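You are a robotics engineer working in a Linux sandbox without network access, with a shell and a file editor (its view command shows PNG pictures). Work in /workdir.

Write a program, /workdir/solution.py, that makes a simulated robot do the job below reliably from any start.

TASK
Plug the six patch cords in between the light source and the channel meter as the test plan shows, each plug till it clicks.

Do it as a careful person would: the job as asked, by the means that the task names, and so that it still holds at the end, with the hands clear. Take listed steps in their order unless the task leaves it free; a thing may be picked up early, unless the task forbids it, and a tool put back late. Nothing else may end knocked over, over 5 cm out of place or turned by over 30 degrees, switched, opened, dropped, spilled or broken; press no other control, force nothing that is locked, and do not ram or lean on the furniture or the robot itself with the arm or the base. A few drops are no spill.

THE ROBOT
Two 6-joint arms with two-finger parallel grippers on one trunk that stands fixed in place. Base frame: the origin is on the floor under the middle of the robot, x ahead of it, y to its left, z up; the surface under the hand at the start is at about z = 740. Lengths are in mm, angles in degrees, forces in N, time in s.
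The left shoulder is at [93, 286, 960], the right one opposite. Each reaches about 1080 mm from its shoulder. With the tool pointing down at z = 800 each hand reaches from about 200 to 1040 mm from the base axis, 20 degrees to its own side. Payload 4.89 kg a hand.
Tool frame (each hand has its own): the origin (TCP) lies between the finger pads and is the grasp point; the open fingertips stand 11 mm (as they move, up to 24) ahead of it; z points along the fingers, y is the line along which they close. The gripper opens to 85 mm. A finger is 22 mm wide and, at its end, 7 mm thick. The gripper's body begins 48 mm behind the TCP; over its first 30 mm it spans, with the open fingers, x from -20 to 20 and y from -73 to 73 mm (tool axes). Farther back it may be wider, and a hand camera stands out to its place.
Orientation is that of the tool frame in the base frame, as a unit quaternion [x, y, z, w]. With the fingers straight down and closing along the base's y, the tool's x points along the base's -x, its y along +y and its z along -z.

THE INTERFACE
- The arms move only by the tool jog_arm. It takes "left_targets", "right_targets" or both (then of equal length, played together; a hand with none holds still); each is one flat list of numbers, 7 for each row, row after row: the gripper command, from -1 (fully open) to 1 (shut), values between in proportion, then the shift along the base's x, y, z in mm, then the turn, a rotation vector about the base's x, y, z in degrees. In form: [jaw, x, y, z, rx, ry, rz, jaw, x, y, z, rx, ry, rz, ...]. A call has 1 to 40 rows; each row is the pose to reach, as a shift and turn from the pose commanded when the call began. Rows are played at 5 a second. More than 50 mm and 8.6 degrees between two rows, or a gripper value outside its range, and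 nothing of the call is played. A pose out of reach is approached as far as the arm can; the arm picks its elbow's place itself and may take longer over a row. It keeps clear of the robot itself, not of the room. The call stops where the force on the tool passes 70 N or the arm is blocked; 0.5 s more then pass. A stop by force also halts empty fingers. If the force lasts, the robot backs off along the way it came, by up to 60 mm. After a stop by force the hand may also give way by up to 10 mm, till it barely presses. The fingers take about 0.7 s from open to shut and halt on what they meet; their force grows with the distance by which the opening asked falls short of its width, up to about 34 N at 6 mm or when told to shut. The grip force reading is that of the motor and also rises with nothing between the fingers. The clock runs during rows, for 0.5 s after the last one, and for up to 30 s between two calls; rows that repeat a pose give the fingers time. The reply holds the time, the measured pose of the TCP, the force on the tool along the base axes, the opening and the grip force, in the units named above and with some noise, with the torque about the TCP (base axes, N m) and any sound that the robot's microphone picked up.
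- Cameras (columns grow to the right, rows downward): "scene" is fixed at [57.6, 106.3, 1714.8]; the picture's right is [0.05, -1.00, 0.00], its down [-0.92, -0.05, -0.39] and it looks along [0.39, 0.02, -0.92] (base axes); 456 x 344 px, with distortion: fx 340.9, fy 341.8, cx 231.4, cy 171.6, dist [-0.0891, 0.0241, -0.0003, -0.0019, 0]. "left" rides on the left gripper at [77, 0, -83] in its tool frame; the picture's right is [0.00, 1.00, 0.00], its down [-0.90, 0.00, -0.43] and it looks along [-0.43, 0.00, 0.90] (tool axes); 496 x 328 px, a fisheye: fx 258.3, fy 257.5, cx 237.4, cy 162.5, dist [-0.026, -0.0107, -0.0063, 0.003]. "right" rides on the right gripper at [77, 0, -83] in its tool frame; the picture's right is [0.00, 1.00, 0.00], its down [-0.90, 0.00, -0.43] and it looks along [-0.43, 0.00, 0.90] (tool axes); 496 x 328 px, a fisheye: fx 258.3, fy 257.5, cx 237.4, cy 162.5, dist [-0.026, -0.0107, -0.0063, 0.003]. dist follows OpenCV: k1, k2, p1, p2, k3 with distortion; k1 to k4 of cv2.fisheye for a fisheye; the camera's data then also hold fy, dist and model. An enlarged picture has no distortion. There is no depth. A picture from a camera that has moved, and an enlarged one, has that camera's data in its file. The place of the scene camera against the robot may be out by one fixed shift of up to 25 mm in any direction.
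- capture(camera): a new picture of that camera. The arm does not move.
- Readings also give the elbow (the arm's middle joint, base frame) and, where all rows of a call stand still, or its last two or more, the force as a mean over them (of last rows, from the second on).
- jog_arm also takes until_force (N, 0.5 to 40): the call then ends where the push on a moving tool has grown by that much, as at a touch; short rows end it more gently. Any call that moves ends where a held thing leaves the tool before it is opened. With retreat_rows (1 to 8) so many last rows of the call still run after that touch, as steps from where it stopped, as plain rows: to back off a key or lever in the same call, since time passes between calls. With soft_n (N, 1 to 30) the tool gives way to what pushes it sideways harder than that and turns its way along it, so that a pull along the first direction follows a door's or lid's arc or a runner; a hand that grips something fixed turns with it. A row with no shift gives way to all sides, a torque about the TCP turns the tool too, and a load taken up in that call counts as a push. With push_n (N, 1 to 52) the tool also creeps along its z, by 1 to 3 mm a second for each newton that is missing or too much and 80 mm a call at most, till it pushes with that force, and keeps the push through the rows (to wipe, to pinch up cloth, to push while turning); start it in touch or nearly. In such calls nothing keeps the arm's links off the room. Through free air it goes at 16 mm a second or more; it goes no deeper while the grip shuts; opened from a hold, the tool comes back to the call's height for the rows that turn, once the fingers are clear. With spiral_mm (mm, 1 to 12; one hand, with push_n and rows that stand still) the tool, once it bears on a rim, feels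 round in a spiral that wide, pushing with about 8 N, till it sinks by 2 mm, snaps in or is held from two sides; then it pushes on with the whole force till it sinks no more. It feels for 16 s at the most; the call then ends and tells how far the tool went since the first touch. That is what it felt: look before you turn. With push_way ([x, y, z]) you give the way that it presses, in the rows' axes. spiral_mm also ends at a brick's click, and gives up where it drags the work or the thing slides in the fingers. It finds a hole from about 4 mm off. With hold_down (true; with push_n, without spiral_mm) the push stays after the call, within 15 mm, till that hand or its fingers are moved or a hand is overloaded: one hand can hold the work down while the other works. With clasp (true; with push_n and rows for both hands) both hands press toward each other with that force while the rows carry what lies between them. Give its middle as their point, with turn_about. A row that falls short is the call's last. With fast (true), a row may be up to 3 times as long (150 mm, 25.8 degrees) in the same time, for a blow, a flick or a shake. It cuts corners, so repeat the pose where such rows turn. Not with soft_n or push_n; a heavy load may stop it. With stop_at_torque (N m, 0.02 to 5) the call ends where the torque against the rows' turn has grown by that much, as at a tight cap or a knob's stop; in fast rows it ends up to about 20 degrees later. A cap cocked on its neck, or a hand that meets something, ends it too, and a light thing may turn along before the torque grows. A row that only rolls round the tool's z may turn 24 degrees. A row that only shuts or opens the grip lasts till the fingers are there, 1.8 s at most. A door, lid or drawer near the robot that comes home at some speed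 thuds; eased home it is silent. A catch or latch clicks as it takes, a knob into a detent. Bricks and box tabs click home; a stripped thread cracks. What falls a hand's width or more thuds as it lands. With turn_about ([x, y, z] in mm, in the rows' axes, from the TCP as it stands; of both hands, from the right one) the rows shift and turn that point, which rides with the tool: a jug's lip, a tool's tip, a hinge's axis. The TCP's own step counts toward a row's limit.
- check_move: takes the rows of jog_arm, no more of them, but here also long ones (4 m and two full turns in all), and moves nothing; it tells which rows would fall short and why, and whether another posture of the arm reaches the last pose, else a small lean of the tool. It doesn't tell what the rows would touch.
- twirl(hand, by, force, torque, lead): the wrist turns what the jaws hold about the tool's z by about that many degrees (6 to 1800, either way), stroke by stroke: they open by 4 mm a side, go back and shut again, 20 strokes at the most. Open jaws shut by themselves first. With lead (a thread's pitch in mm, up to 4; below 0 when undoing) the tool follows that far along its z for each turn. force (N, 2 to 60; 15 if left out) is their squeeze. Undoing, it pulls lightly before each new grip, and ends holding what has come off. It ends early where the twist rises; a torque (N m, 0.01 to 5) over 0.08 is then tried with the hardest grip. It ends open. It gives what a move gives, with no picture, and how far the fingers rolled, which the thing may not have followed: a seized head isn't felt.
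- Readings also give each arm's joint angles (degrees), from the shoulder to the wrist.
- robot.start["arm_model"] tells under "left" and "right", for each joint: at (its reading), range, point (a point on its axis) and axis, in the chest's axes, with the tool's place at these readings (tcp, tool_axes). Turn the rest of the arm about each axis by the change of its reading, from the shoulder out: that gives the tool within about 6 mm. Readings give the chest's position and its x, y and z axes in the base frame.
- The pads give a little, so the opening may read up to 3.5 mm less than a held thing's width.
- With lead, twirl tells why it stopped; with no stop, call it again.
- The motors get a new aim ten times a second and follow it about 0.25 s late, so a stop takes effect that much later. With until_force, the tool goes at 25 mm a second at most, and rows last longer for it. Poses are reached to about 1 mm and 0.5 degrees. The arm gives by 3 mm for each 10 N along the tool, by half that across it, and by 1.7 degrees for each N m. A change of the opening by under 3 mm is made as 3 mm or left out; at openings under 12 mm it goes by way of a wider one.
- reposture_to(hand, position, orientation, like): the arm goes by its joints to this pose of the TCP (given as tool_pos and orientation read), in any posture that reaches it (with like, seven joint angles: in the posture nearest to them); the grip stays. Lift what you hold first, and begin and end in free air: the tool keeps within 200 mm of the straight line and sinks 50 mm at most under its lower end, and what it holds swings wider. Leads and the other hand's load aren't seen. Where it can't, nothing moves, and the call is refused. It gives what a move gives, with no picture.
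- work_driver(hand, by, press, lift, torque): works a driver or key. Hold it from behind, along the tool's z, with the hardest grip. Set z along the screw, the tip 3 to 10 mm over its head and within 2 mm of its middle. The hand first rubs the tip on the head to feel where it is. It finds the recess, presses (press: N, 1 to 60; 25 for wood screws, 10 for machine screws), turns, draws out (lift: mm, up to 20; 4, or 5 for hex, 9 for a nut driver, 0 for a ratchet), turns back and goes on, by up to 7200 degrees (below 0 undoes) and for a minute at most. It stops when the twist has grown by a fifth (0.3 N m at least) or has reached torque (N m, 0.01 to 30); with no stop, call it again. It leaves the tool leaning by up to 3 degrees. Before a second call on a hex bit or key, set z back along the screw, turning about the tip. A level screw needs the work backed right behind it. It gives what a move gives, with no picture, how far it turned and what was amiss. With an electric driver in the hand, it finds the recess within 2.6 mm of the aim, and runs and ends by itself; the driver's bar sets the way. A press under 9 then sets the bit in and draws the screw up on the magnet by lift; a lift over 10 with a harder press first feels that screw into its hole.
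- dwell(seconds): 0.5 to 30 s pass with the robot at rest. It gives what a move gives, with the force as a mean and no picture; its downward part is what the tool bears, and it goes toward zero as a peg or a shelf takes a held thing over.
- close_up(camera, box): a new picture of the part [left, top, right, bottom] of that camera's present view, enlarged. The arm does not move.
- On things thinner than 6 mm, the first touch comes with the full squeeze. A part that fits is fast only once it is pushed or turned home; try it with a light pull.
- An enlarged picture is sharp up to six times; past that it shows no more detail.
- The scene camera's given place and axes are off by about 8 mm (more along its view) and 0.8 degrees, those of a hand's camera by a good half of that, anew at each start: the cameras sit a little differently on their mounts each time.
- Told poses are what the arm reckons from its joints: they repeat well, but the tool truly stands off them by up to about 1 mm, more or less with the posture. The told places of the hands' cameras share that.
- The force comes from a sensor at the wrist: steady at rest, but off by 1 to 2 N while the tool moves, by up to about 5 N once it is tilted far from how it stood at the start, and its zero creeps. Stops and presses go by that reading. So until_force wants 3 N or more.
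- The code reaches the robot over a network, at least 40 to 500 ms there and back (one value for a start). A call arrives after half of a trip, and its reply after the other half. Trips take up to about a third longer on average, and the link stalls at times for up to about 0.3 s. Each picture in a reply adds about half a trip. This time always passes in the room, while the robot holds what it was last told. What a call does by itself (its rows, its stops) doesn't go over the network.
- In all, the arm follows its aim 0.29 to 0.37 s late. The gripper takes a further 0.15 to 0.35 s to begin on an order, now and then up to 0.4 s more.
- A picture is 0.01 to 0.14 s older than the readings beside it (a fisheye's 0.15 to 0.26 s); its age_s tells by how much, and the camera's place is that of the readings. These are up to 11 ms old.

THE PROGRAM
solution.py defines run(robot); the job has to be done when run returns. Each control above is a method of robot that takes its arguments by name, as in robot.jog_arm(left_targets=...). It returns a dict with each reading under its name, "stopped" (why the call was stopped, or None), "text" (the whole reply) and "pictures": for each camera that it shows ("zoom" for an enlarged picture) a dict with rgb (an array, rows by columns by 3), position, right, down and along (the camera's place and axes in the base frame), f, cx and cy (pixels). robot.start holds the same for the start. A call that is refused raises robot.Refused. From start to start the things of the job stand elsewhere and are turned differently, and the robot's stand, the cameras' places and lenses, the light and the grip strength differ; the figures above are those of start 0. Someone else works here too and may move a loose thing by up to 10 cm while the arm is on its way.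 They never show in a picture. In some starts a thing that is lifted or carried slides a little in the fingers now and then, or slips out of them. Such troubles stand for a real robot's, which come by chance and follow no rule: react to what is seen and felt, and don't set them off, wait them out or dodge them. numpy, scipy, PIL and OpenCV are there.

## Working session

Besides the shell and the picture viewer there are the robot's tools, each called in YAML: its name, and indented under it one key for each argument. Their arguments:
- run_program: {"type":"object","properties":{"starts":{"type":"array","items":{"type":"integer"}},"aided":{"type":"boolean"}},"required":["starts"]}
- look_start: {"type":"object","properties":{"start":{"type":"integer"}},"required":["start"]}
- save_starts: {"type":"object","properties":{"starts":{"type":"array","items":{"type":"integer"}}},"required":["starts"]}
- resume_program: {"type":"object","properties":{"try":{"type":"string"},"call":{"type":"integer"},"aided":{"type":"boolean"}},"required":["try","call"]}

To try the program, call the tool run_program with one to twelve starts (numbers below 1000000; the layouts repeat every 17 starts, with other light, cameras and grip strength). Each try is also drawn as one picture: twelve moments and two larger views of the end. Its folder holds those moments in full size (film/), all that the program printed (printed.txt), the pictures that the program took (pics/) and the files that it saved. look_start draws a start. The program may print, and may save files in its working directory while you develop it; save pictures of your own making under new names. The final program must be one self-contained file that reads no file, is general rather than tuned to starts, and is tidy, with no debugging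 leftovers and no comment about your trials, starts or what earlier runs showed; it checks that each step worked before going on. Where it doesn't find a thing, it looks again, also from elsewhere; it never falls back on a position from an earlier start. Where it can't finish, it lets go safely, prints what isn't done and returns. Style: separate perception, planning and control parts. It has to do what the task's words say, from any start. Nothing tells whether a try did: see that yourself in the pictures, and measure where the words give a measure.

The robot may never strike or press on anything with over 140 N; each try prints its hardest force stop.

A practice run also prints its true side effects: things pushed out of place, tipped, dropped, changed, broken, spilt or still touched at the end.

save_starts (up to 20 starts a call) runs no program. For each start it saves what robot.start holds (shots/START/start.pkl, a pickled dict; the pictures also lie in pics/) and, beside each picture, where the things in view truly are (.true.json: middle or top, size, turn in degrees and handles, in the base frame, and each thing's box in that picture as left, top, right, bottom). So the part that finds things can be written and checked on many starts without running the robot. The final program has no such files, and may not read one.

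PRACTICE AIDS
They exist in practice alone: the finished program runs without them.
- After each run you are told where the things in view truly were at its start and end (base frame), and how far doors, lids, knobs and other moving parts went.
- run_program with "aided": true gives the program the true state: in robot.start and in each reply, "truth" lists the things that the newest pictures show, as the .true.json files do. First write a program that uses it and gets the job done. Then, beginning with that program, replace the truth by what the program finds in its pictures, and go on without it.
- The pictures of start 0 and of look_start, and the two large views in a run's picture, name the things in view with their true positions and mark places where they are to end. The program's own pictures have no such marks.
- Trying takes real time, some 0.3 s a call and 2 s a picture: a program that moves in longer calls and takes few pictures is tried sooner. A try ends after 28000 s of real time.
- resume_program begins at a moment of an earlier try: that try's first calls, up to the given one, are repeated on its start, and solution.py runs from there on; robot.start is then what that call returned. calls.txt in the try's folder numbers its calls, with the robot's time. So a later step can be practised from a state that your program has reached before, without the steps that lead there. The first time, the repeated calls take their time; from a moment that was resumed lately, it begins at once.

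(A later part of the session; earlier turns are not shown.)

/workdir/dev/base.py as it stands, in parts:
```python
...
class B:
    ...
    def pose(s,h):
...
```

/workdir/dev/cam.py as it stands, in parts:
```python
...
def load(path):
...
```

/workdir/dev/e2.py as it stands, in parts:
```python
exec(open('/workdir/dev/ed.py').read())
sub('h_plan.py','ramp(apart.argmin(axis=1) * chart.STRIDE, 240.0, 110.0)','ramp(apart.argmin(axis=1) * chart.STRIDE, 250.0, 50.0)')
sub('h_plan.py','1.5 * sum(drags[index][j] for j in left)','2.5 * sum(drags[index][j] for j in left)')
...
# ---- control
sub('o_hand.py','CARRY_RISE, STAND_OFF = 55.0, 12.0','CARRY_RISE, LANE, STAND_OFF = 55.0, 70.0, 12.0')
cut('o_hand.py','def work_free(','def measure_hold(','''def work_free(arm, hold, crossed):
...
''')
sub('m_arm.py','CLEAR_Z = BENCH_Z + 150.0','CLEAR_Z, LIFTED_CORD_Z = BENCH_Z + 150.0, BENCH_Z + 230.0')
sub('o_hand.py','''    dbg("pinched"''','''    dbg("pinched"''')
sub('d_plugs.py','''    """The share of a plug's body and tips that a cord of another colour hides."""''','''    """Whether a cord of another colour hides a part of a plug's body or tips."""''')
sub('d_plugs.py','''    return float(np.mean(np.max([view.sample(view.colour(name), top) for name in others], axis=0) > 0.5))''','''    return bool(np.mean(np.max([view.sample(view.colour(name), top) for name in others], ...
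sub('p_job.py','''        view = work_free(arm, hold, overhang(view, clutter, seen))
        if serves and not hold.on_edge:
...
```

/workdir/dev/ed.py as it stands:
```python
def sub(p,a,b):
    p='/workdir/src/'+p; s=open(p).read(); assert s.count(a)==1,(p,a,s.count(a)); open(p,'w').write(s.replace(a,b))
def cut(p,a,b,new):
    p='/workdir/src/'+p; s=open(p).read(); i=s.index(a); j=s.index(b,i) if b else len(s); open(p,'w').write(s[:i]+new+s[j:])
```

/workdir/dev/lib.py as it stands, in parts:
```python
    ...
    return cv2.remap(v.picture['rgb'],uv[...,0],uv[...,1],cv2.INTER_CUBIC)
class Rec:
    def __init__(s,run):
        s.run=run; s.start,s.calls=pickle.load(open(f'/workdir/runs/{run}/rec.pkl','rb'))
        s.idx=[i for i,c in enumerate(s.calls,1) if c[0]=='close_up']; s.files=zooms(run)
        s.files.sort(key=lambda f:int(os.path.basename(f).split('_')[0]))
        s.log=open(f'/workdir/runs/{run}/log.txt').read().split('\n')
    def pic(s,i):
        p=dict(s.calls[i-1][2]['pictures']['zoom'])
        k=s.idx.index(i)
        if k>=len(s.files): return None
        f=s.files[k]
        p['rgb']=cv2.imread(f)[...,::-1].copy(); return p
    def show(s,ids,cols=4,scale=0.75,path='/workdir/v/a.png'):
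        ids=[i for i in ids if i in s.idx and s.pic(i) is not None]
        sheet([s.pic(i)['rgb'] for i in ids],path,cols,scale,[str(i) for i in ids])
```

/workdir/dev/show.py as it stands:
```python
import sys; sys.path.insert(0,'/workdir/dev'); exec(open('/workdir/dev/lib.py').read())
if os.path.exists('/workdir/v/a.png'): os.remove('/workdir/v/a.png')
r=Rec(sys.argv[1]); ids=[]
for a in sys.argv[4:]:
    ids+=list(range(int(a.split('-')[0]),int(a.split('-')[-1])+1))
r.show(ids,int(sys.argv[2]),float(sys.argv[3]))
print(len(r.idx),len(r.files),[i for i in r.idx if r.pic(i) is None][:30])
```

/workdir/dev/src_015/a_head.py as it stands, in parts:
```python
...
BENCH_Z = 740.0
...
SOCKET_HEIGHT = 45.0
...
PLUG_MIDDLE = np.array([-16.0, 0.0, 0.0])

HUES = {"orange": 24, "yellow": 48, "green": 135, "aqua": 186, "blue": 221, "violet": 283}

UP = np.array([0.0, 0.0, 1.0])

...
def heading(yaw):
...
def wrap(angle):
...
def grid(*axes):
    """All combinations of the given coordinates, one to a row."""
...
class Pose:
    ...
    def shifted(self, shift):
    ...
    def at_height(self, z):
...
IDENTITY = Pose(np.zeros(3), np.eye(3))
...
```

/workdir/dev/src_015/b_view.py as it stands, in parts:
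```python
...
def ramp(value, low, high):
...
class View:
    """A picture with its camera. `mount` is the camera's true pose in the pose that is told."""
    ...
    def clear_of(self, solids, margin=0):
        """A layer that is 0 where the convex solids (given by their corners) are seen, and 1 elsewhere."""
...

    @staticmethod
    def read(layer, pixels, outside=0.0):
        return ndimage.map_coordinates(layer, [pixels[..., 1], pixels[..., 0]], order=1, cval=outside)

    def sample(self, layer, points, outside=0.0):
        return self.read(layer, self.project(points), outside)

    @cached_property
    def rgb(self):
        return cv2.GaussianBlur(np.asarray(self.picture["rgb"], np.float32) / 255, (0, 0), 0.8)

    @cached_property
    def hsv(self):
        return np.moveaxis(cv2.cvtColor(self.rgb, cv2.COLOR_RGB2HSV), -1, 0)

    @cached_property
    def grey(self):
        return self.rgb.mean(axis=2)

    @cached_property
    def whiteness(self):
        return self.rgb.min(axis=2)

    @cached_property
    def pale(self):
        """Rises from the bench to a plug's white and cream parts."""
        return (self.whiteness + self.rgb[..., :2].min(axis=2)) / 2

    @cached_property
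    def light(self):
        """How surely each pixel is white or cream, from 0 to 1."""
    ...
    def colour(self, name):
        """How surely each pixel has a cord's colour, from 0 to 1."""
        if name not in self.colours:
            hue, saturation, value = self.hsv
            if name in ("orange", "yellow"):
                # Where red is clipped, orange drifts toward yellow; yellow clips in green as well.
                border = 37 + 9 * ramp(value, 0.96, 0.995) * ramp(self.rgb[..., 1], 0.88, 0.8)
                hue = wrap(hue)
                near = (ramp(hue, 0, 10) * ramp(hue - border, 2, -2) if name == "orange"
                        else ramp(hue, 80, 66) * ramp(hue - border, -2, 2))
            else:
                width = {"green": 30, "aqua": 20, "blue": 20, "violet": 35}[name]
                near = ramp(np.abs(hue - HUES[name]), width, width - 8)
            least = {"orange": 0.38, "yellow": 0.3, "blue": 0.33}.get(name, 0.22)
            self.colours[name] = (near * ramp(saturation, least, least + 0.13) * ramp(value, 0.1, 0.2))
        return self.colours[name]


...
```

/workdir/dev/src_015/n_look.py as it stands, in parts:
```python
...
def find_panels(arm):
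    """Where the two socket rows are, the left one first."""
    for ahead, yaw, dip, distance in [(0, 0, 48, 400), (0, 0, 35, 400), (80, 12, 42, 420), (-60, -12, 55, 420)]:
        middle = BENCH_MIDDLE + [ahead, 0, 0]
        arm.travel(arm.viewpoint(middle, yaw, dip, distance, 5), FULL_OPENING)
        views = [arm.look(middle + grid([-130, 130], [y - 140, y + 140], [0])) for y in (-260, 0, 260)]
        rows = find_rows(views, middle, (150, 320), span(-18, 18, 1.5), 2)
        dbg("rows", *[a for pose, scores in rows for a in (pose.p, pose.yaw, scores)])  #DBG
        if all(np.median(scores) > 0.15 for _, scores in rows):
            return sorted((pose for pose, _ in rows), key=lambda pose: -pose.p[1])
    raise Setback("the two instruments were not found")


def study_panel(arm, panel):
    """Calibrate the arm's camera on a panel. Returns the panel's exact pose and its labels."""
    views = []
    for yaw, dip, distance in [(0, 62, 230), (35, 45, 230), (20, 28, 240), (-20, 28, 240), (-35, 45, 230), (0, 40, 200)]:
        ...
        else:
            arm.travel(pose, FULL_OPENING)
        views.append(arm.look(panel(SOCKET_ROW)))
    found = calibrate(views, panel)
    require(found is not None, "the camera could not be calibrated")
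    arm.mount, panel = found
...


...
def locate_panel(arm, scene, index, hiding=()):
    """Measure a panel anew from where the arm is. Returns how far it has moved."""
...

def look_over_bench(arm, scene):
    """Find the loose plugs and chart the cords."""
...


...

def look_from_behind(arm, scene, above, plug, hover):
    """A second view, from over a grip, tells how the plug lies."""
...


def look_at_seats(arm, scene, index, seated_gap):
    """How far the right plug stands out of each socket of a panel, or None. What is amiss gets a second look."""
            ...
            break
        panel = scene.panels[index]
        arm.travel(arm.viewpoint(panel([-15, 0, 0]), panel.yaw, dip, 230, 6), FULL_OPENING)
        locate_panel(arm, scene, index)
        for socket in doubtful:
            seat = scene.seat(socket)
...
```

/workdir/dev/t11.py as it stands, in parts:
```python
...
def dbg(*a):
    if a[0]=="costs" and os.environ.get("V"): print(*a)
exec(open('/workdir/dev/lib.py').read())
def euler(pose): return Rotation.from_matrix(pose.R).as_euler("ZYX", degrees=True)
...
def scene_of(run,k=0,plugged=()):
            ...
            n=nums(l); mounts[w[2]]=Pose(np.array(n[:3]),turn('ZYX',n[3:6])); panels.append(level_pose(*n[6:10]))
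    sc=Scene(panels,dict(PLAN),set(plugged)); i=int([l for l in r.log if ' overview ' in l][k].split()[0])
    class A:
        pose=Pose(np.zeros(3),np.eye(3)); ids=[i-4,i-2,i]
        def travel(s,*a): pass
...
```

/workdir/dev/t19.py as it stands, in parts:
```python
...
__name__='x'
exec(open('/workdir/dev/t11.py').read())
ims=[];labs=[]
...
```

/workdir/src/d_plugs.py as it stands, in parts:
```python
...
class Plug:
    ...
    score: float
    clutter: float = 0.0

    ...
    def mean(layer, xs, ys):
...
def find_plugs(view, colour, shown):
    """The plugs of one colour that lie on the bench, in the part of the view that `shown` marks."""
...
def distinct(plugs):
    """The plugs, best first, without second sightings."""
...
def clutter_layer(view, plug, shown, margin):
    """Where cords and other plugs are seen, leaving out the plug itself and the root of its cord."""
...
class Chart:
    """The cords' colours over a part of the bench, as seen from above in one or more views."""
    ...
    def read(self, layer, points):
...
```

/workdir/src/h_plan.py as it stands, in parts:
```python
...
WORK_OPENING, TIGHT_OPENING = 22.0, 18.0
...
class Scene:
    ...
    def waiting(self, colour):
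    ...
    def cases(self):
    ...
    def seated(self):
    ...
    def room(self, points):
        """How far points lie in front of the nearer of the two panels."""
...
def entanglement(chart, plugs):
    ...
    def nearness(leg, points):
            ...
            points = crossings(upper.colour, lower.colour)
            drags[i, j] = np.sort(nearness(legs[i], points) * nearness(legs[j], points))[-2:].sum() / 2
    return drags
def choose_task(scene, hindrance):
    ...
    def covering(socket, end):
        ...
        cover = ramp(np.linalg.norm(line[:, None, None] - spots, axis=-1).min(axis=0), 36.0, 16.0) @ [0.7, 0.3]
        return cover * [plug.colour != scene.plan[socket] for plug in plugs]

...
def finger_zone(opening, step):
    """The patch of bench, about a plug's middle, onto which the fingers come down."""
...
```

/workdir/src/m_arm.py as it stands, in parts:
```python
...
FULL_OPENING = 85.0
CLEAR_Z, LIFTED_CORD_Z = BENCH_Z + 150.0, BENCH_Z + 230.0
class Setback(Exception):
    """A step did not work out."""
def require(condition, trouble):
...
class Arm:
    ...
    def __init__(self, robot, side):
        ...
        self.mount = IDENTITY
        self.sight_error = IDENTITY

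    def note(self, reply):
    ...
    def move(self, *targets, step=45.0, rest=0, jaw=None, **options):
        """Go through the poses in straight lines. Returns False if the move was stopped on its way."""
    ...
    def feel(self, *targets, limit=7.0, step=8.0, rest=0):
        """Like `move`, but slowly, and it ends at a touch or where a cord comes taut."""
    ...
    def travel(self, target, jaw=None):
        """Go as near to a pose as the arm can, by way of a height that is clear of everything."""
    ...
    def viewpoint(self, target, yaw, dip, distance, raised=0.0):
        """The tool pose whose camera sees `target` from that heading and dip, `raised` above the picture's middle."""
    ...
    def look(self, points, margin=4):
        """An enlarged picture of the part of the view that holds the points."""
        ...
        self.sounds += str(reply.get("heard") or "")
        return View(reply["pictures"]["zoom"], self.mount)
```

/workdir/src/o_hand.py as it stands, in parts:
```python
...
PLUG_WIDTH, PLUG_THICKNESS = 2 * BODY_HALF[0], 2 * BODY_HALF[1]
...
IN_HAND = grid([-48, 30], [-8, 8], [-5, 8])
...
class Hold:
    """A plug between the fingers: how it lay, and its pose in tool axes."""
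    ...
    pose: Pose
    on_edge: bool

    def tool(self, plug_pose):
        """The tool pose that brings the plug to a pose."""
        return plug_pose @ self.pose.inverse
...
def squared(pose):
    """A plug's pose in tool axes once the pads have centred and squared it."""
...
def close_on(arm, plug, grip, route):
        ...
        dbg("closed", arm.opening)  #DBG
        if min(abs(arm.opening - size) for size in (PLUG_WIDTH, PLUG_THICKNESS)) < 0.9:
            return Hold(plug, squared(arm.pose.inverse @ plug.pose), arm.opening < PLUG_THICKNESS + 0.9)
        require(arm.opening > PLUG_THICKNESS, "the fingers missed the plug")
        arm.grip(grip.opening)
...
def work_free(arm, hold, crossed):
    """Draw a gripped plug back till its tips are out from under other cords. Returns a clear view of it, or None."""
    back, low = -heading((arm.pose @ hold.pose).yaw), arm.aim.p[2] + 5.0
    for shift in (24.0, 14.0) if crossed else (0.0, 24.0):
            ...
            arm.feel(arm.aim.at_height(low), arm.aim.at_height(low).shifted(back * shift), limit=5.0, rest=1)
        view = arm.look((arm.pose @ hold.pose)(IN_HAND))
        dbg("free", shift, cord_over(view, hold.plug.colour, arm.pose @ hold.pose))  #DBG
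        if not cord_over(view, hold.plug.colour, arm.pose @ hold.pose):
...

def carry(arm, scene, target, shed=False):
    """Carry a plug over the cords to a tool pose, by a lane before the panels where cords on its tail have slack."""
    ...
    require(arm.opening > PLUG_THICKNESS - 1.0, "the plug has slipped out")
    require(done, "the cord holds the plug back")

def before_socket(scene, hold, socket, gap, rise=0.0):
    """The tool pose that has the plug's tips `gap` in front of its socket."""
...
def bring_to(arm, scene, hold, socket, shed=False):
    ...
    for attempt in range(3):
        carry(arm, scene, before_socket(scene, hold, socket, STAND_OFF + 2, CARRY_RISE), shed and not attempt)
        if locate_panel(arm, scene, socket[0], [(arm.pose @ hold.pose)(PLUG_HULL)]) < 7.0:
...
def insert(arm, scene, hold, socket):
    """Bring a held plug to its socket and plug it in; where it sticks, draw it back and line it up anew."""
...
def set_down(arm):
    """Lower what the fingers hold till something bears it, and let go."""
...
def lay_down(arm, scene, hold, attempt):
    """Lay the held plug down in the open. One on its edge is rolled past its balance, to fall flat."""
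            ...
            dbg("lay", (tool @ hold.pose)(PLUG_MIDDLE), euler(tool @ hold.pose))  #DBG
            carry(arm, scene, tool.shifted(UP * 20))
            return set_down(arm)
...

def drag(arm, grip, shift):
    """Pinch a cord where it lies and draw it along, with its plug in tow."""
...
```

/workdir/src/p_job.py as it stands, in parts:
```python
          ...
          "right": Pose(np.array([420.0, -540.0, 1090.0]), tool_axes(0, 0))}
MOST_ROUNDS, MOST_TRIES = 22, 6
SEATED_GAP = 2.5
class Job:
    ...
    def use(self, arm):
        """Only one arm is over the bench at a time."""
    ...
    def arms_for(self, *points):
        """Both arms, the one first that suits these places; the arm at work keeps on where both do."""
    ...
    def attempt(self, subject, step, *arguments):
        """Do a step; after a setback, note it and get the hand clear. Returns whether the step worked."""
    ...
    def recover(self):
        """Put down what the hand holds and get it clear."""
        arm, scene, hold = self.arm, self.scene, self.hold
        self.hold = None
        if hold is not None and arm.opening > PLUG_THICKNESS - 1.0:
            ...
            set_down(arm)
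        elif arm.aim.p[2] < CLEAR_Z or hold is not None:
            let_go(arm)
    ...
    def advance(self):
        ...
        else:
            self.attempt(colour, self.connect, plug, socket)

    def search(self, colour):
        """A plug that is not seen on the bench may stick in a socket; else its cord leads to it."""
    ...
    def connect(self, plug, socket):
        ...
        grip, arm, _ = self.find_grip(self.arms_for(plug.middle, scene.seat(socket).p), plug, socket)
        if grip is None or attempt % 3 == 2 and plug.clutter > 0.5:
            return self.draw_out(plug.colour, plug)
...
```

```bash
cd /workdir && grep -h -B1 -A1 "push.*True" runs/016_start{41,37}/log.txt | cut -c1-150; python3 dev/calls.py 016_start41 250 272 | cut -c1-170; python3 dev/show.py 016_start41 4 0.75 189 191 236 238 243 254 278 299 316 457 468 475
```

```text
 117 start [-12.45 0.01 -0.92] [0.09 -0.24 -0.41]
 118   push [-9.54 -0.04 -0.32] [0.36 0.03 -0.10]  True
 119   push [1.07 0.22 -0.24] [-16.56 2.58 4.80] snap False
--
 218 start [-12.30 -0.09 -0.74] [-0.31 -0.05 0.25]
 219   push [-9.76 -0.03 0.00] [0.33 -0.09 -0.41]  True
 222 carried 13.60 [0.27 0.33 1.20]  None
--
 483 start [-13.57 0.13 -0.44] [-0.27 -0.40 0.25]
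 484   push [-12.40 -0.01 0.12] [0.18 0.05 -0.36]  True
 487 carried 14.00 [0.18 -0.95 -0.57]  None
--
  86 start [-13.51 0.22 -0.69] [-0.02 -0.03 -0.35]
  87   push [-10.20 0.29 -0.09] [-0.52 -0.29 -0.01]  True
  90 carried 13.70 [-0.04 0.66 -0.69]  None
--
 255 start [-13.02 -0.05 -0.46] [0.11 0.42 0.23]
 256   push [-9.53 0.20 0.24] [-0.11 0.40 0.43]  True
 257   push [0.33 -0.21 -0.00] [-15.37 1.51 5.58] snap False
250 jog r 3 [1.0, 4.4, 20.5, 0.0, 0.0, 0.0, 0.0] {'until_force': 7.0} [413.2, -105.5, 780.3] [-0.3, -0.4, 1.1] 0.0  4s
251 jog r 3 [0.5, 0.0, 0.0, 0.0, 0.0, 0.0, 0.0]  [413.1, -105.6, 780.2] [0.1, -0.4, 1.4] 22.0  6s
252 jog r 1 [0.5, 0.0, 0.0, 0.0, 0.0, 0.0, 0.0] {'until_force': 7.0} [413.1, -105.6, 780.2] [-0.2, -0.3, 1.1] 22.0  3s
253 jog r 7 [0.5, 0.0, 0.0, -13.1, -0.0, -0.0, -0.0] {'until_force': 5.0} [413.4, -105.7, 768.8] [0.9, -0.2, 5.5] 22.0  8s
254 jog r 3 [1.0, 0.0, 0.0, 0.0, 0.0, 0.0, 0.0]  [413.5, -105.8, 769.0] [0.6, -0.8, 8.1] 13.6  9s
255 jog r 6 [1.0, -23.4, 5.1, 5.0, 0.0, 0.0, 0.0] {'until_force': 5.0} [413.4, -105.9, 770.2] [0.3, 0.0, 0.8] 13.3 stopped=stopped in row 2 (right hand): the force on the
256 zoom [193, 148, 275, 264]
257 jog r 35 [1.0, 87.3, 221.6, 92.7, 0.1, 1.4, 15.9] {'until_force': 7.0} [480.7, -91.7, 862.5] [-0.2, -3.0, -0.5] 12.9 stopped=stopped in row 15 (right hand): the force
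258 jog r 2 [1.0, 0.1, -14.5, 0.0, -0.0, -0.5, -1.2] {'until_force': 7.0} [481.2, -104.8, 865.0] [0.7, 0.2, 1.2] 13.3  6s
259 jog r 9 [1.0, 17.6, -3.8, -2.6, 9.4, 44.0, 0.0] {'until_force': 7.0} [499.3, -109.3, 861.6] [-1.1, 0.3, -1.0] 13.3  11s
260 jog r 15 [1.0, -32.9, 7.1, -10.1, -19.9, -92.9, 0.0] {'until_force': 7.0} [465.8, -102.5, 851.9] [1.2, 1.2, 2.2] 13.6  16s
261 jog r 8 [1.0, 15.2, -3.3, 12.7, 10.5, 48.9, 0.0] {'until_force': 7.0} [480.9, -105.7, 865.1] [0.3, 0.5, 1.4] 13.3  10s
262 jog r 23 [1.0, 19.1, 221.6, 0.0, 0.1, 1.4, 15.9] {'until_force': 8.0} [480.8, -89.8, 862.0] [0.0, -4.1, -1.2] 13.3 stopped=stopped in row 3 (right hand): the force on
263 jog r 4 [1.0, -11.8, 0.0, 0.0, 0.0, 0.0, 0.0] {'until_force': 20.0} [470.3, -90.6, 863.3] [0.8, -4.7, -1.0] 13.3  7s
264 che r 2 [1.0, -8.6, 78.1, -94.5, 0.3, 1.3, 10.4]  None None None  1s
265 jog r 18 [1.0, -8.6, 78.1, -74.5, 0.3, 1.3, 10.4] {'until_force': 7.0} [469.9, -93.0, 870.3] [0.7, -3.8, -1.2] 13.3 stopped=stopped in row 2 (right hand): the force o
266 jog r 3 [1.0, 13.2, 3.2, -25.3, 0.3, -0.1, 0.3] {'until_force': 7.0} [482.5, -88.2, 846.5] [0.0, -0.3, 1.2] 13.6  9s
267 jog r 9 [1.0, 17.7, -3.3, -2.7, 8.2, 44.3, -0.2] {'until_force': 7.0} [499.9, -91.2, 843.9] [-0.5, 0.8, -0.9] 13.3  10s
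268 jog r 15 [1.0, -33.1, 6.1, -10.0, -17.2, -93.4, 0.4] {'until_force': 7.0} [466.6, -87.3, 835.0] [1.3, -1.7, 0.5] 13.3  19s
269 jog r 8 [1.0, 15.4, -2.8, 12.7, 9.1, 49.2, -0.2] {'until_force': 7.0} [482.4, -88.1, 846.9] [0.5, 0.5, 1.5] 13.6  14s
270 jog r 14 [1.0, -22.0, 78.1, -56.6, 0.3, 1.3, 10.4] {'until_force': 8.0} [480.3, -82.5, 845.1] [-0.1, -5.0, -0.2] 13.3 stopped=stopped in row 2 (right hand): the force
271 jog r 27 [1.0, 0.0, 0.0, -78.7, 0.0, 0.0, 0.0] {'until_force': 4.0} [480.8, -80.5, 809.9] [0.4, 0.6, 1.9] 13.6 stopped=stopped in row 15 (right hand): the force on th
272 jog r 3 [0.5, 0.0, 0.0, 0.0, 0.0, 0.0, 0.0]  [480.8, -80.5, 810.0] [0.3, 0.2, 1.2] 22.8  8s
163 163 []
```

View /workdir/v/a.png

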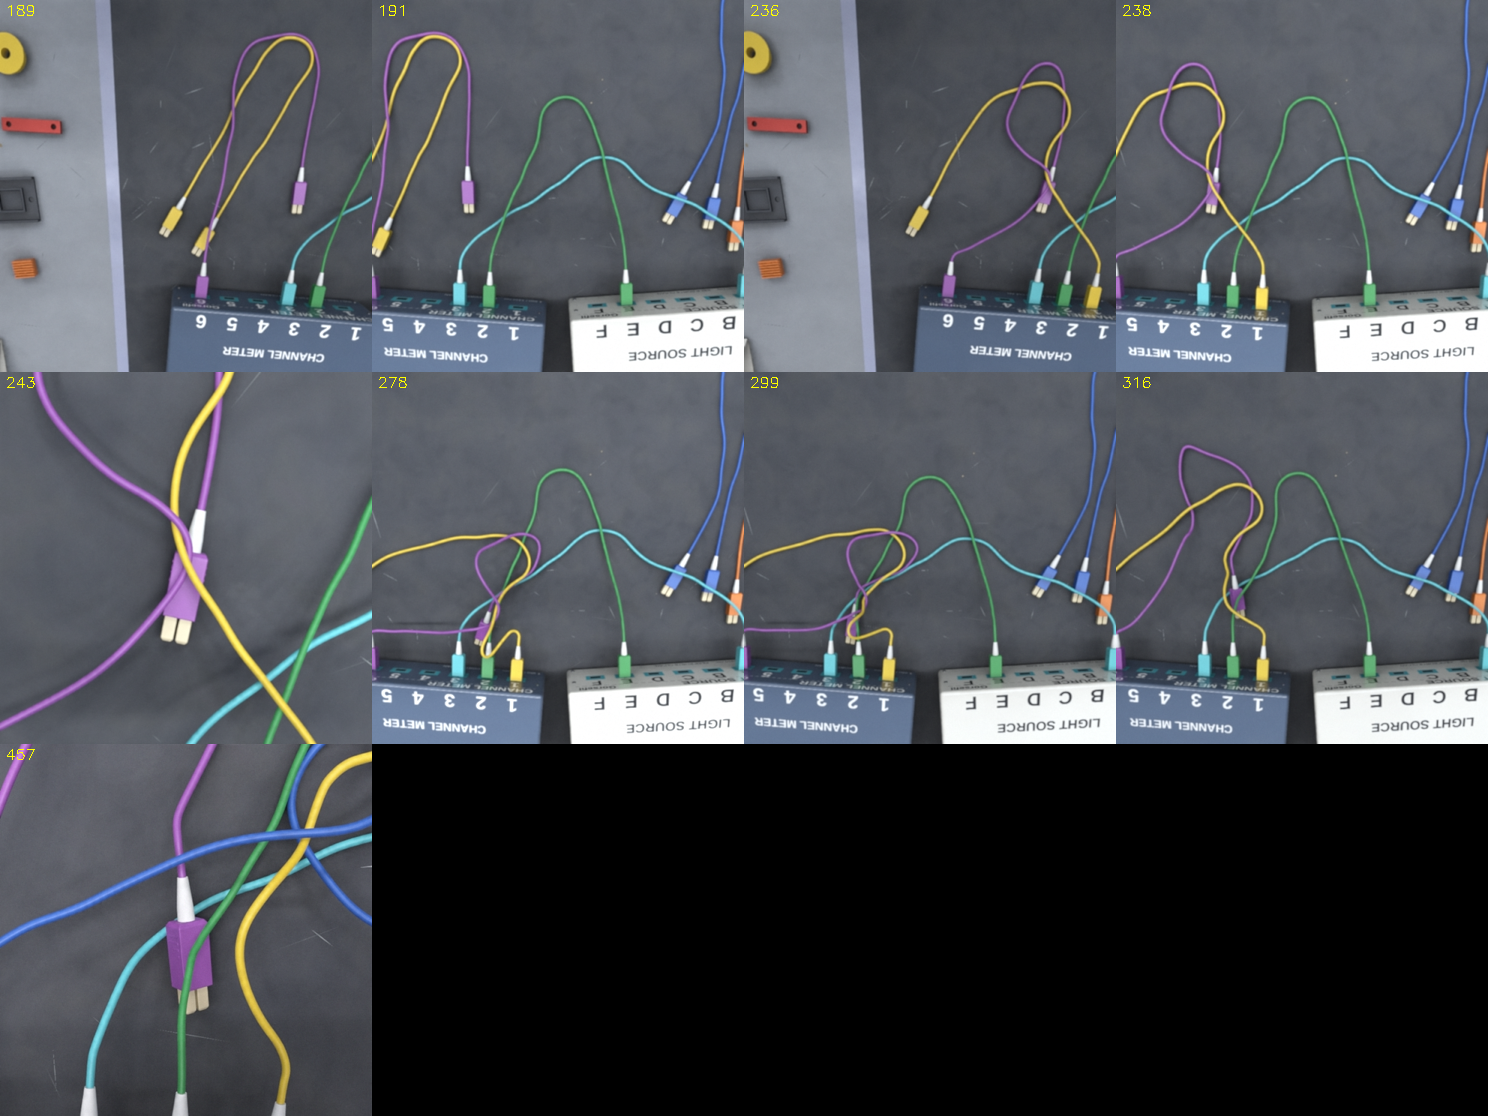

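```bash
cd /workdir && cat src/c_sockets.py | grep -n "View(\|rgb\|hsv" ; grep -n "View(\|rgb\|hsv" src/e_card.py; cat > dev/e3.py <<'E'
exec(open('/workdir/dev/ed.py').read())
sub('a_head.py','''"violet": 283}
''','''"violet": 283}
MAT_TONE = np.array([0.985, 1.0, 1.06])
''')
cut('b_view.py','''    @cached_property
    def rgb(self):''','''    @cached_property
    def hsv''','''    @cached_property
    def raw(self):
        return cv2.GaussianBlur(np.asarray(self.picture["rgb"], np.float32) / 255, (0, 0), 0.8)

    @cached_property
    def rgb(self):
        """The picture without its camera's colour cast. What is clipped stays the brightest."""
        gains = self.picture.get("gains", np.ones(3))
        return (self.raw * (gains + (gains.max() - gains) * ramp(self.raw, 0.95, 0.99))).astype(np.float32)

    def gains_from_mat(self):
        """The factors that undo the colour cast, from a picture that shows mostly the mat."""
        gains = MAT_TONE * np.median(self.raw[..., 1:2] / np.maximum(self.raw, 0.02), axis=(0, 1))
        return np.clip(gains / gains.mean(), 0.75, 1.3)

''')
cut('b_view.py','''            hue, saturation, value = self.hsv
            if name in ("orange", "yellow"):''','''        return self.colours[name]
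''','''            hue, saturation, value = self.hsv
            least = {"orange": 0.35, "yellow": 0.3, "green": 0.18, "blue": 0.3}.get(name, 0.2)
            # Gloss lowers the saturation but leaves the chroma.
            strength = np.maximum(ramp(saturation, least, least + 0.11), ramp(saturation * value, 0.23, 0.3))
            if name in ("orange", "yellow"):
                # Where red is clipped, both drift toward green.
                hue, border = wrap(hue), 38 + 5 * ramp(self.raw[..., 0], 0.95, 0.99)
                near = (ramp(hue, 0, 10) * ramp(hue - border, 2, -2) if name == "orange"
                        else ramp(hue, 80, 66) * ramp(hue - border, -2, 2))
            else:
                width = {"green": 30, "aqua": 20, "blue": 20, "violet": 35}[name]
                near = ramp(np.abs(hue - HUES[name]), width, width - 8)
            self.colours[name] = near * strength * ramp(value, 0.1, 0.2)
''')
sub('m_arm.py','''        self.sight_error = IDENTITY
''','''        self.gains = np.ones(3)
        self.sight_error = IDENTITY
''')
sub('m_arm.py','''        return View(reply["pictures"]["zoom"], self.mount)''','''        return View({**reply["pictures"]["zoom"], "gains": self.gains}, self.mount)''')
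sub('n_look.py','''        views = [arm.look(middle + grid([-130, 130]''','''        arm.gains = arm.look(middle + grid([-220, -120], [-120, 120], [-SOCKET_HEIGHT])).gains_from_mat()
        views = [arm.look(middle + grid([-130, 130]''')
sub('n_look.py','''            arm.travel(pose, FULL_OPENING)
        views.append''','''            arm.travel(pose, FULL_OPENING)
            arm.gains = arm.look(panel(grid([-85, -25], [-50, 50], [-SOCKET_HEIGHT]))).gains_from_mat()
            dbg("gains", arm.side, arm.gains)  #DBG
        views.append''')
cut('n_look.py','def look_over_bench(','def look_from_behind(','''def plugs_in(view, mask, colour):
    plugs = find_plugs(view, colour, mask)
    for plug in plugs:
        zone = plug.pose(PLUG_MIDDLE + np.pad(finger_zone(WORK_OPENING, 1.5), ((0, 0), (0, 1))))
        plug.cluttered = view.sample(clutter_layer(view, plug, mask, 3.0), zone).mean() > 0.02
    return plugs


def look_over_bench(arm, scene):
    """Find the loose plugs and chart the cords. For a plug that is missing, look again from other places."""
    middle = np.array([scene.middle[0] - 105, scene.middle[1], BENCH_Z])
    way = 1 if arm.pose.p[1] > middle[1] else -1
    views, masks, found = [], [], []

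    def credible(plug):
        return plug.score > 0.8 or plug.score > 0.45 and not any(
            other.colour == plug.colour and np.linalg.norm(other.middle - plug.middle) < 15 for other in scene.mistaken)

    for y, dip in [(250, 84), (0, 84), (-250, 84), (-150, 68), (150, 68)]:
        arm.travel(arm.viewpoint(middle + [0, way * y, 0], 0, dip, 520, 14), FULL_OPENING)
        views.append(arm.look(middle + grid([-215, 215], [way * y - 200, way * y + 200], [0]), 0))
        masks.append(views[-1].clear_of(scene.cases() + scene.seated(), 2))
        found += [plug for colour in HUES if scene.waiting(colour) for plug in plugs_in(views[-1], masks[-1], colour)]
        plugs = list(filter(credible, distinct(found)))
        scene.loose = [plug for colour in HUES for plug in [p for p in plugs if p.colour == colour][:len(scene.waiting(colour))]]
        if len(views) >= 3 and len(scene.loose) == len(scene.plan) - len(scene.plugged):
            break
    scene.chart = Chart(views[:3], masks[:3], middle[:2] - [215, 450], middle[:2] + [215, 450])
    dbg("overview", " ".join(f"{p.colour[:2]}{p.score:.2f}/{p.cluttered:.1f}({p.middle[0]:.0f},{p.middle[1]:.0f},{p.pose.yaw:.0f})" for p in scene.loose), "views", len(views))  #DBG


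def look_from_above(arm, scene, plug):
    """A close view from above, and the plug as it shows in it."""
    for yaw, dip in [(0, 84), (np.copysign(25, plug.pose.yaw + 1e-6), 70)]:
        arm.travel(arm.viewpoint(plug.middle, -yaw, dip, 240, 14), WORK_OPENING)
        view = arm.look(plug.middle + grid([-65, 65], [-65, 65], [0]))
        for seen in find_plugs(view, plug.colour, view.clear_of(scene.cases() + scene.seated(), 2)):
            if np.linalg.norm(seen.middle - plug.middle) < 20 and seen.score > 0.5:
                dbg("above", seen.middle, euler(seen.pose), seen.score)  #DBG
                return view, seen
    scene.mistaken.append(plug)
    raise Setback("no plug is seen there")


''')
sub('d_plugs.py','    clutter: float = 0.0','    cluttered: bool = False')
sub('p_job.py','plug.clutter > 0.5','plug.cluttered')
# ---- planner
sub('h_plan.py','nearness(legs[i], points) * nearness(legs[j], points))','nearness(legs[i], points) * np.maximum(nearness(legs[j], points), 0.35))')
sub('h_plan.py','''        return cover * [plug.colour != scene.plan[socket] for plug in plugs]''','''        return cover * [plug.colour != scene.plan[socket] for plug in plugs] * (1.0 if end in scene.plan else 1.4)''')
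# ---- control
sub('o_hand.py','''        if min(abs(arm.opening - size) for size in (PLUG_WIDTH, PLUG_THICKNESS)) < 0.9:
            return Hold(plug, squared(arm.pose.inverse @ plug.pose), arm.opening < PLUG_THICKNESS + 0.9)
''','''        if min(abs(arm.opening - size) for size in (PLUG_WIDTH, PLUG_THICKNESS)) < 0.9:
            return Hold(plug, squared(arm.pose.inverse @ plug.pose), arm.opening < PLUG_THICKNESS + 0.9)
''')
cut('o_hand.py','    back, low = -heading(','        view = arm.look((arm.pose @ hold.pose)(IN_HAND))\n        dbg("free"','''    back = -heading((arm.pose @ hold.pose).yaw)
    arm.move(arm.aim.shifted(UP * 5), rest=1)
    for shift in (24.0, 14.0) if crossed else (0.0, 24.0):
        if shift:
            arm.feel(arm.aim.shifted(back * shift), limit=5.0, rest=1)
''')
sub('o_hand.py','''    on_edge: bool

''','''    on_edge: bool
    tethered: bool = False

''')
sub('o_hand.py','def carry(arm, scene, target, shed=False):','def carry(arm, scene, hold, target, shed=False):')
sub('o_hand.py','''    require(done, "the cord holds the plug back")''','''    hold.tethered = not done
    require(done, "the cord holds the plug back")''')
sub('o_hand.py','carry(arm, scene, before_socket(','carry(arm, scene, hold, before_socket(')
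sub('o_hand.py','carry(arm, scene, tool.shifted(','carry(arm, scene, hold, tool.shifted(')
sub('o_hand.py','''def drag(arm''','''def put_away(arm, scene, hold, attempt):
    """After a setback, lay a held plug down in the open, or about where it lay if its cord does not let it go far."""
    plug = arm.pose @ hold.pose
    if plug.p[2] > BENCH_Z + 25:
        arm.feel(arm.aim.shifted([min(scene.room(plug.p) - 60.0, 0.0), 0, 0]), limit=20.0, step=3.0)
        with suppress(Setback):
            if not hold.tethered:
                return lay_down(arm, scene, hold, attempt)
        origin = hold.tool(hold.plug.pose).at_height(arm.aim.p[2])
        arm.feel(origin.shifted([min(scene.room(origin.p) - 100.0, 0.0), 0, 0]))
    set_down(arm)


def drag(arm''')
cut('p_job.py','''        arm, scene, hold = self.arm, self.scene, self.hold
''','''        elif arm.aim.p[2] < CLEAR_Z''','''        arm, hold, self.hold = self.arm, self.hold, None
        if hold is not None and arm.opening > PLUG_THICKNESS - 1.0:
            put_away(arm, self.scene, hold, self.tries[hold.plug.colour])
''')
E
python3 dev/e3.py && python3 - <<'E'
import re
p='/workdir/dev/lib.py'; s=open(p).read()
s=s.replace("p['rgb']=cv2.imread(f)[...,::-1].copy(); return p","p['rgb']=cv2.imread(f)[...,::-1].copy(); p['gains']=s.gain(s.calls[i-1][1]['camera']); return p\n    def gain(s,cam):\n        for l in s.log:\n            if ' gains '+cam in l: return np.array([float(x) for x in re.findall(r'\\d+\\.\\d+',l)])\n        m=[x['mat']/x['mat'][1] for x in COLS if x['run']==s.run and x['cam']==cam and 'boot' in x]\n        g=MAT_TONE/np.nanmedian(m,0) if m else np.ones(3); return g/g.mean()")
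s=s.replace("class Rec:","COLS=pickle.load(open('/workdir/dev/colours.pkl','rb'))\nclass Rec:")
open(p,'w').write(s)
p='/workdir/dev/t11.py'; s=open(p).read()
s=s.replace("i=int([l for l in r.log if ' overview ' in l][k].split()[0])","l=[l for l in r.log if ' overview ' in l][k]; i=int(l.split()[0]); nv=int(l.split()[-1]) if 'views' in l else 3")
s=s.replace("ids=[i-4,i-2,i]","ids=[i-2*q for q in range(nv)][::-1]+[i,i]")
open(p,'w').write(s)
E
python3 dev/t19.py | grep start
```

```text
016_start13 72 [(array([529.83, 322.25, 745.5 ]), 30, 1.0), (array([505.49, 363.83, 745.5 ]), 30, 1.0)]
016_start35 286 [(array([449.96, 254.41, 745.5 ]), -18, 1.0), (array([464.57, 300.87, 745.5 ]), -18, 1.0), (array([400.63, 322.36, 745.5 ]), -180, 0.2)]
016_start35 288 [(array([461.77, 300.29, 745.5 ]), -18, 1.0), (array([446.82, 254.71, 745.5 ]), -18, 1.0), (array([234.49, 333.61, 745.5 ]), -66, 0.43), (array([260.62, 362.71, 745.5 ]), 152, 0.4), (array([240.93, 363.53, 745.5 ]), -138, 0.39), (array([257.68, 315.76, 745.5 ]), -46, 0.23), (array([270.97, 308.68, 745.5 ]), 8, 0.22), (array([295.61, 299.62, 745.5 ]), 12, 0.22)]
```

View /workdir/v/a.png

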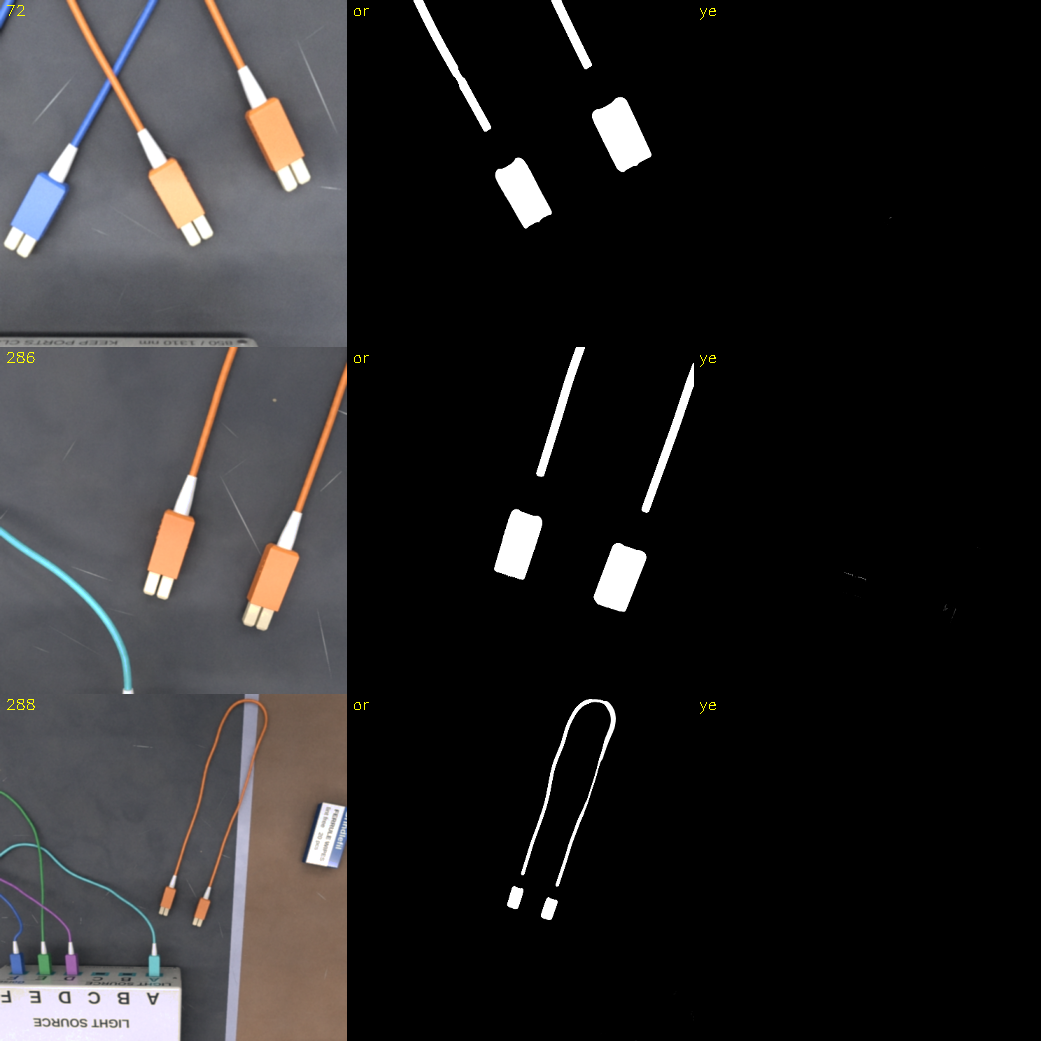

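```bash
cd /workdir && cat > dev/t22.py <<'E'
import sys; sys.path.insert(0,'/workdir/dev')
__name__='x'
exec(open('/workdir/dev/t11.py').read())
for run in sys.argv[1:]:
    r=Rec(run); pl=set(); k=0; n=0; out=[]; low=[]; task=None
    for l in r.log:
        w=l.split()
        if len(w)<2: continue
        if w[1]=='=====' and w[3]!='None': task=(int(w[3][1]),int(w[4][0]))
        if w[1]=='push' and 'snap' in l: pl.add(task)
        if w[1]=='overview':
            if k%2==0:
                old=[(m[0],*map(float,m[1:])) for m in re.findall(r'(\w\w)(\d\.\d\d)/\d\.\d\((-?\d+),(-?\d+),(-?\d+)\)',l)]
                _,_,sc=scene_of(run,k,pl); new=[(p.colour[:2],p.score,*p.middle[:2],p.pose.yaw) for p in sc.loose]; n+=len(new)
                same=lambda a,b:a[0]==b[0] and np.hypot(a[2]-b[2],a[3]-b[3])<9 and abs(wrap(a[4]-b[4]))<20
                f=lambda a:f'{a[0]}{a[1]:.2f}({a[2]:.0f},{a[3]:.0f},{a[4]:.0f})'
                out+=[f'k{k}-'+f(a) for a in old if not any(same(a,b) for b in new)]+[f'k{k}+'+f(a) for a in new if not any(same(a,b) for b in old)]
                low+=[round(a[1],2) for a in new if a[1]<0.8]
            k+=1
    print(run,n,' '.join(out),low,flush=True)
E
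(python3 dev/t22.py $(ls runs | grep ^015) > /tmp/a.txt 2>&1 &  python3 dev/t22.py $(ls runs | grep ^016) > /tmp/b.txt 2>&1; wait); cat /tmp/a.txt /tmp/b.txt | cut -c1-330
```

```text
015_start11 42  []
015_start12 42 k6-bl0.74(499,470,-14) k6+bl0.77(517,165,20) k8-bl0.73(498,470,-12) k8+bl0.75(518,165,18) [0.77, 0.75]
015_start13 62 k14-or0.61(534,-19,-50) k14+or0.78(604,-66,-10) [0.78]
015_start14 44  []
015_start2 42  []
015_start22 45 k14-aq0.60(561,284,170) k14+aq0.54(565,299,-172) k16-aq0.62(559,286,-174) k16+aq0.67(568,284,2) [0.54, 0.67]
015_start26 52  [0.76, 0.78, 0.78]
015_start27 52 k0-or0.72(613,341,-160) k0+or0.70(613,342,16) [0.7, 0.69, 0.71, 0.69, 0.68, 0.65, 0.76]
016_start13 63  [0.8]
016_start22 42  []
016_start35 48  []
016_start37 42  []
016_start38 42  []
016_start40 42  []
016_start41 52  [0.73, 0.78]
016_start42 42  []
```

```bash
cd /workdir && python3 - <<'E'
exec(open('/workdir/dev/ed.py').read())
sub('n_look.py','''def look_at_seats(''','''def look_at_panel(arm, scene, index, dip=58):
    panel = scene.panels[index]
    arm.travel(arm.viewpoint(panel([-15, 0, 0]), panel.yaw, dip, 230, 6), FULL_OPENING)
    locate_panel(arm, scene, index)


def look_at_seats(''')
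sub('n_look.py','''        panel = scene.panels[index]
        arm.travel(arm.viewpoint(panel([-15, 0, 0]), panel.yaw, dip, 230, 6), FULL_OPENING)
        locate_panel(arm, scene, index)
        for socket''','''        look_at_panel(arm, scene, index, dip)
        for socket''')
sub('p_job.py','''        else:
            self.attempt(colour, self.connect, plug, socket)
''','''        elif not self.attempt(colour, self.connect, plug, socket):
            for index, panel in enumerate(self.scene.panels):
                look_at_panel(self.use(self.arms_for(panel.p)[0]), self.scene, index)
''')
sub('p_job.py','MOST_ROUNDS, MOST_TRIES = 22, 6','MOST_ROUNDS, MOST_TRIES = 26, 6')
E
dev/build.sh; python3 -c "import ast;ast.parse(open('/workdir/solution.py').read())"
```

```text
1877 solution.py
```

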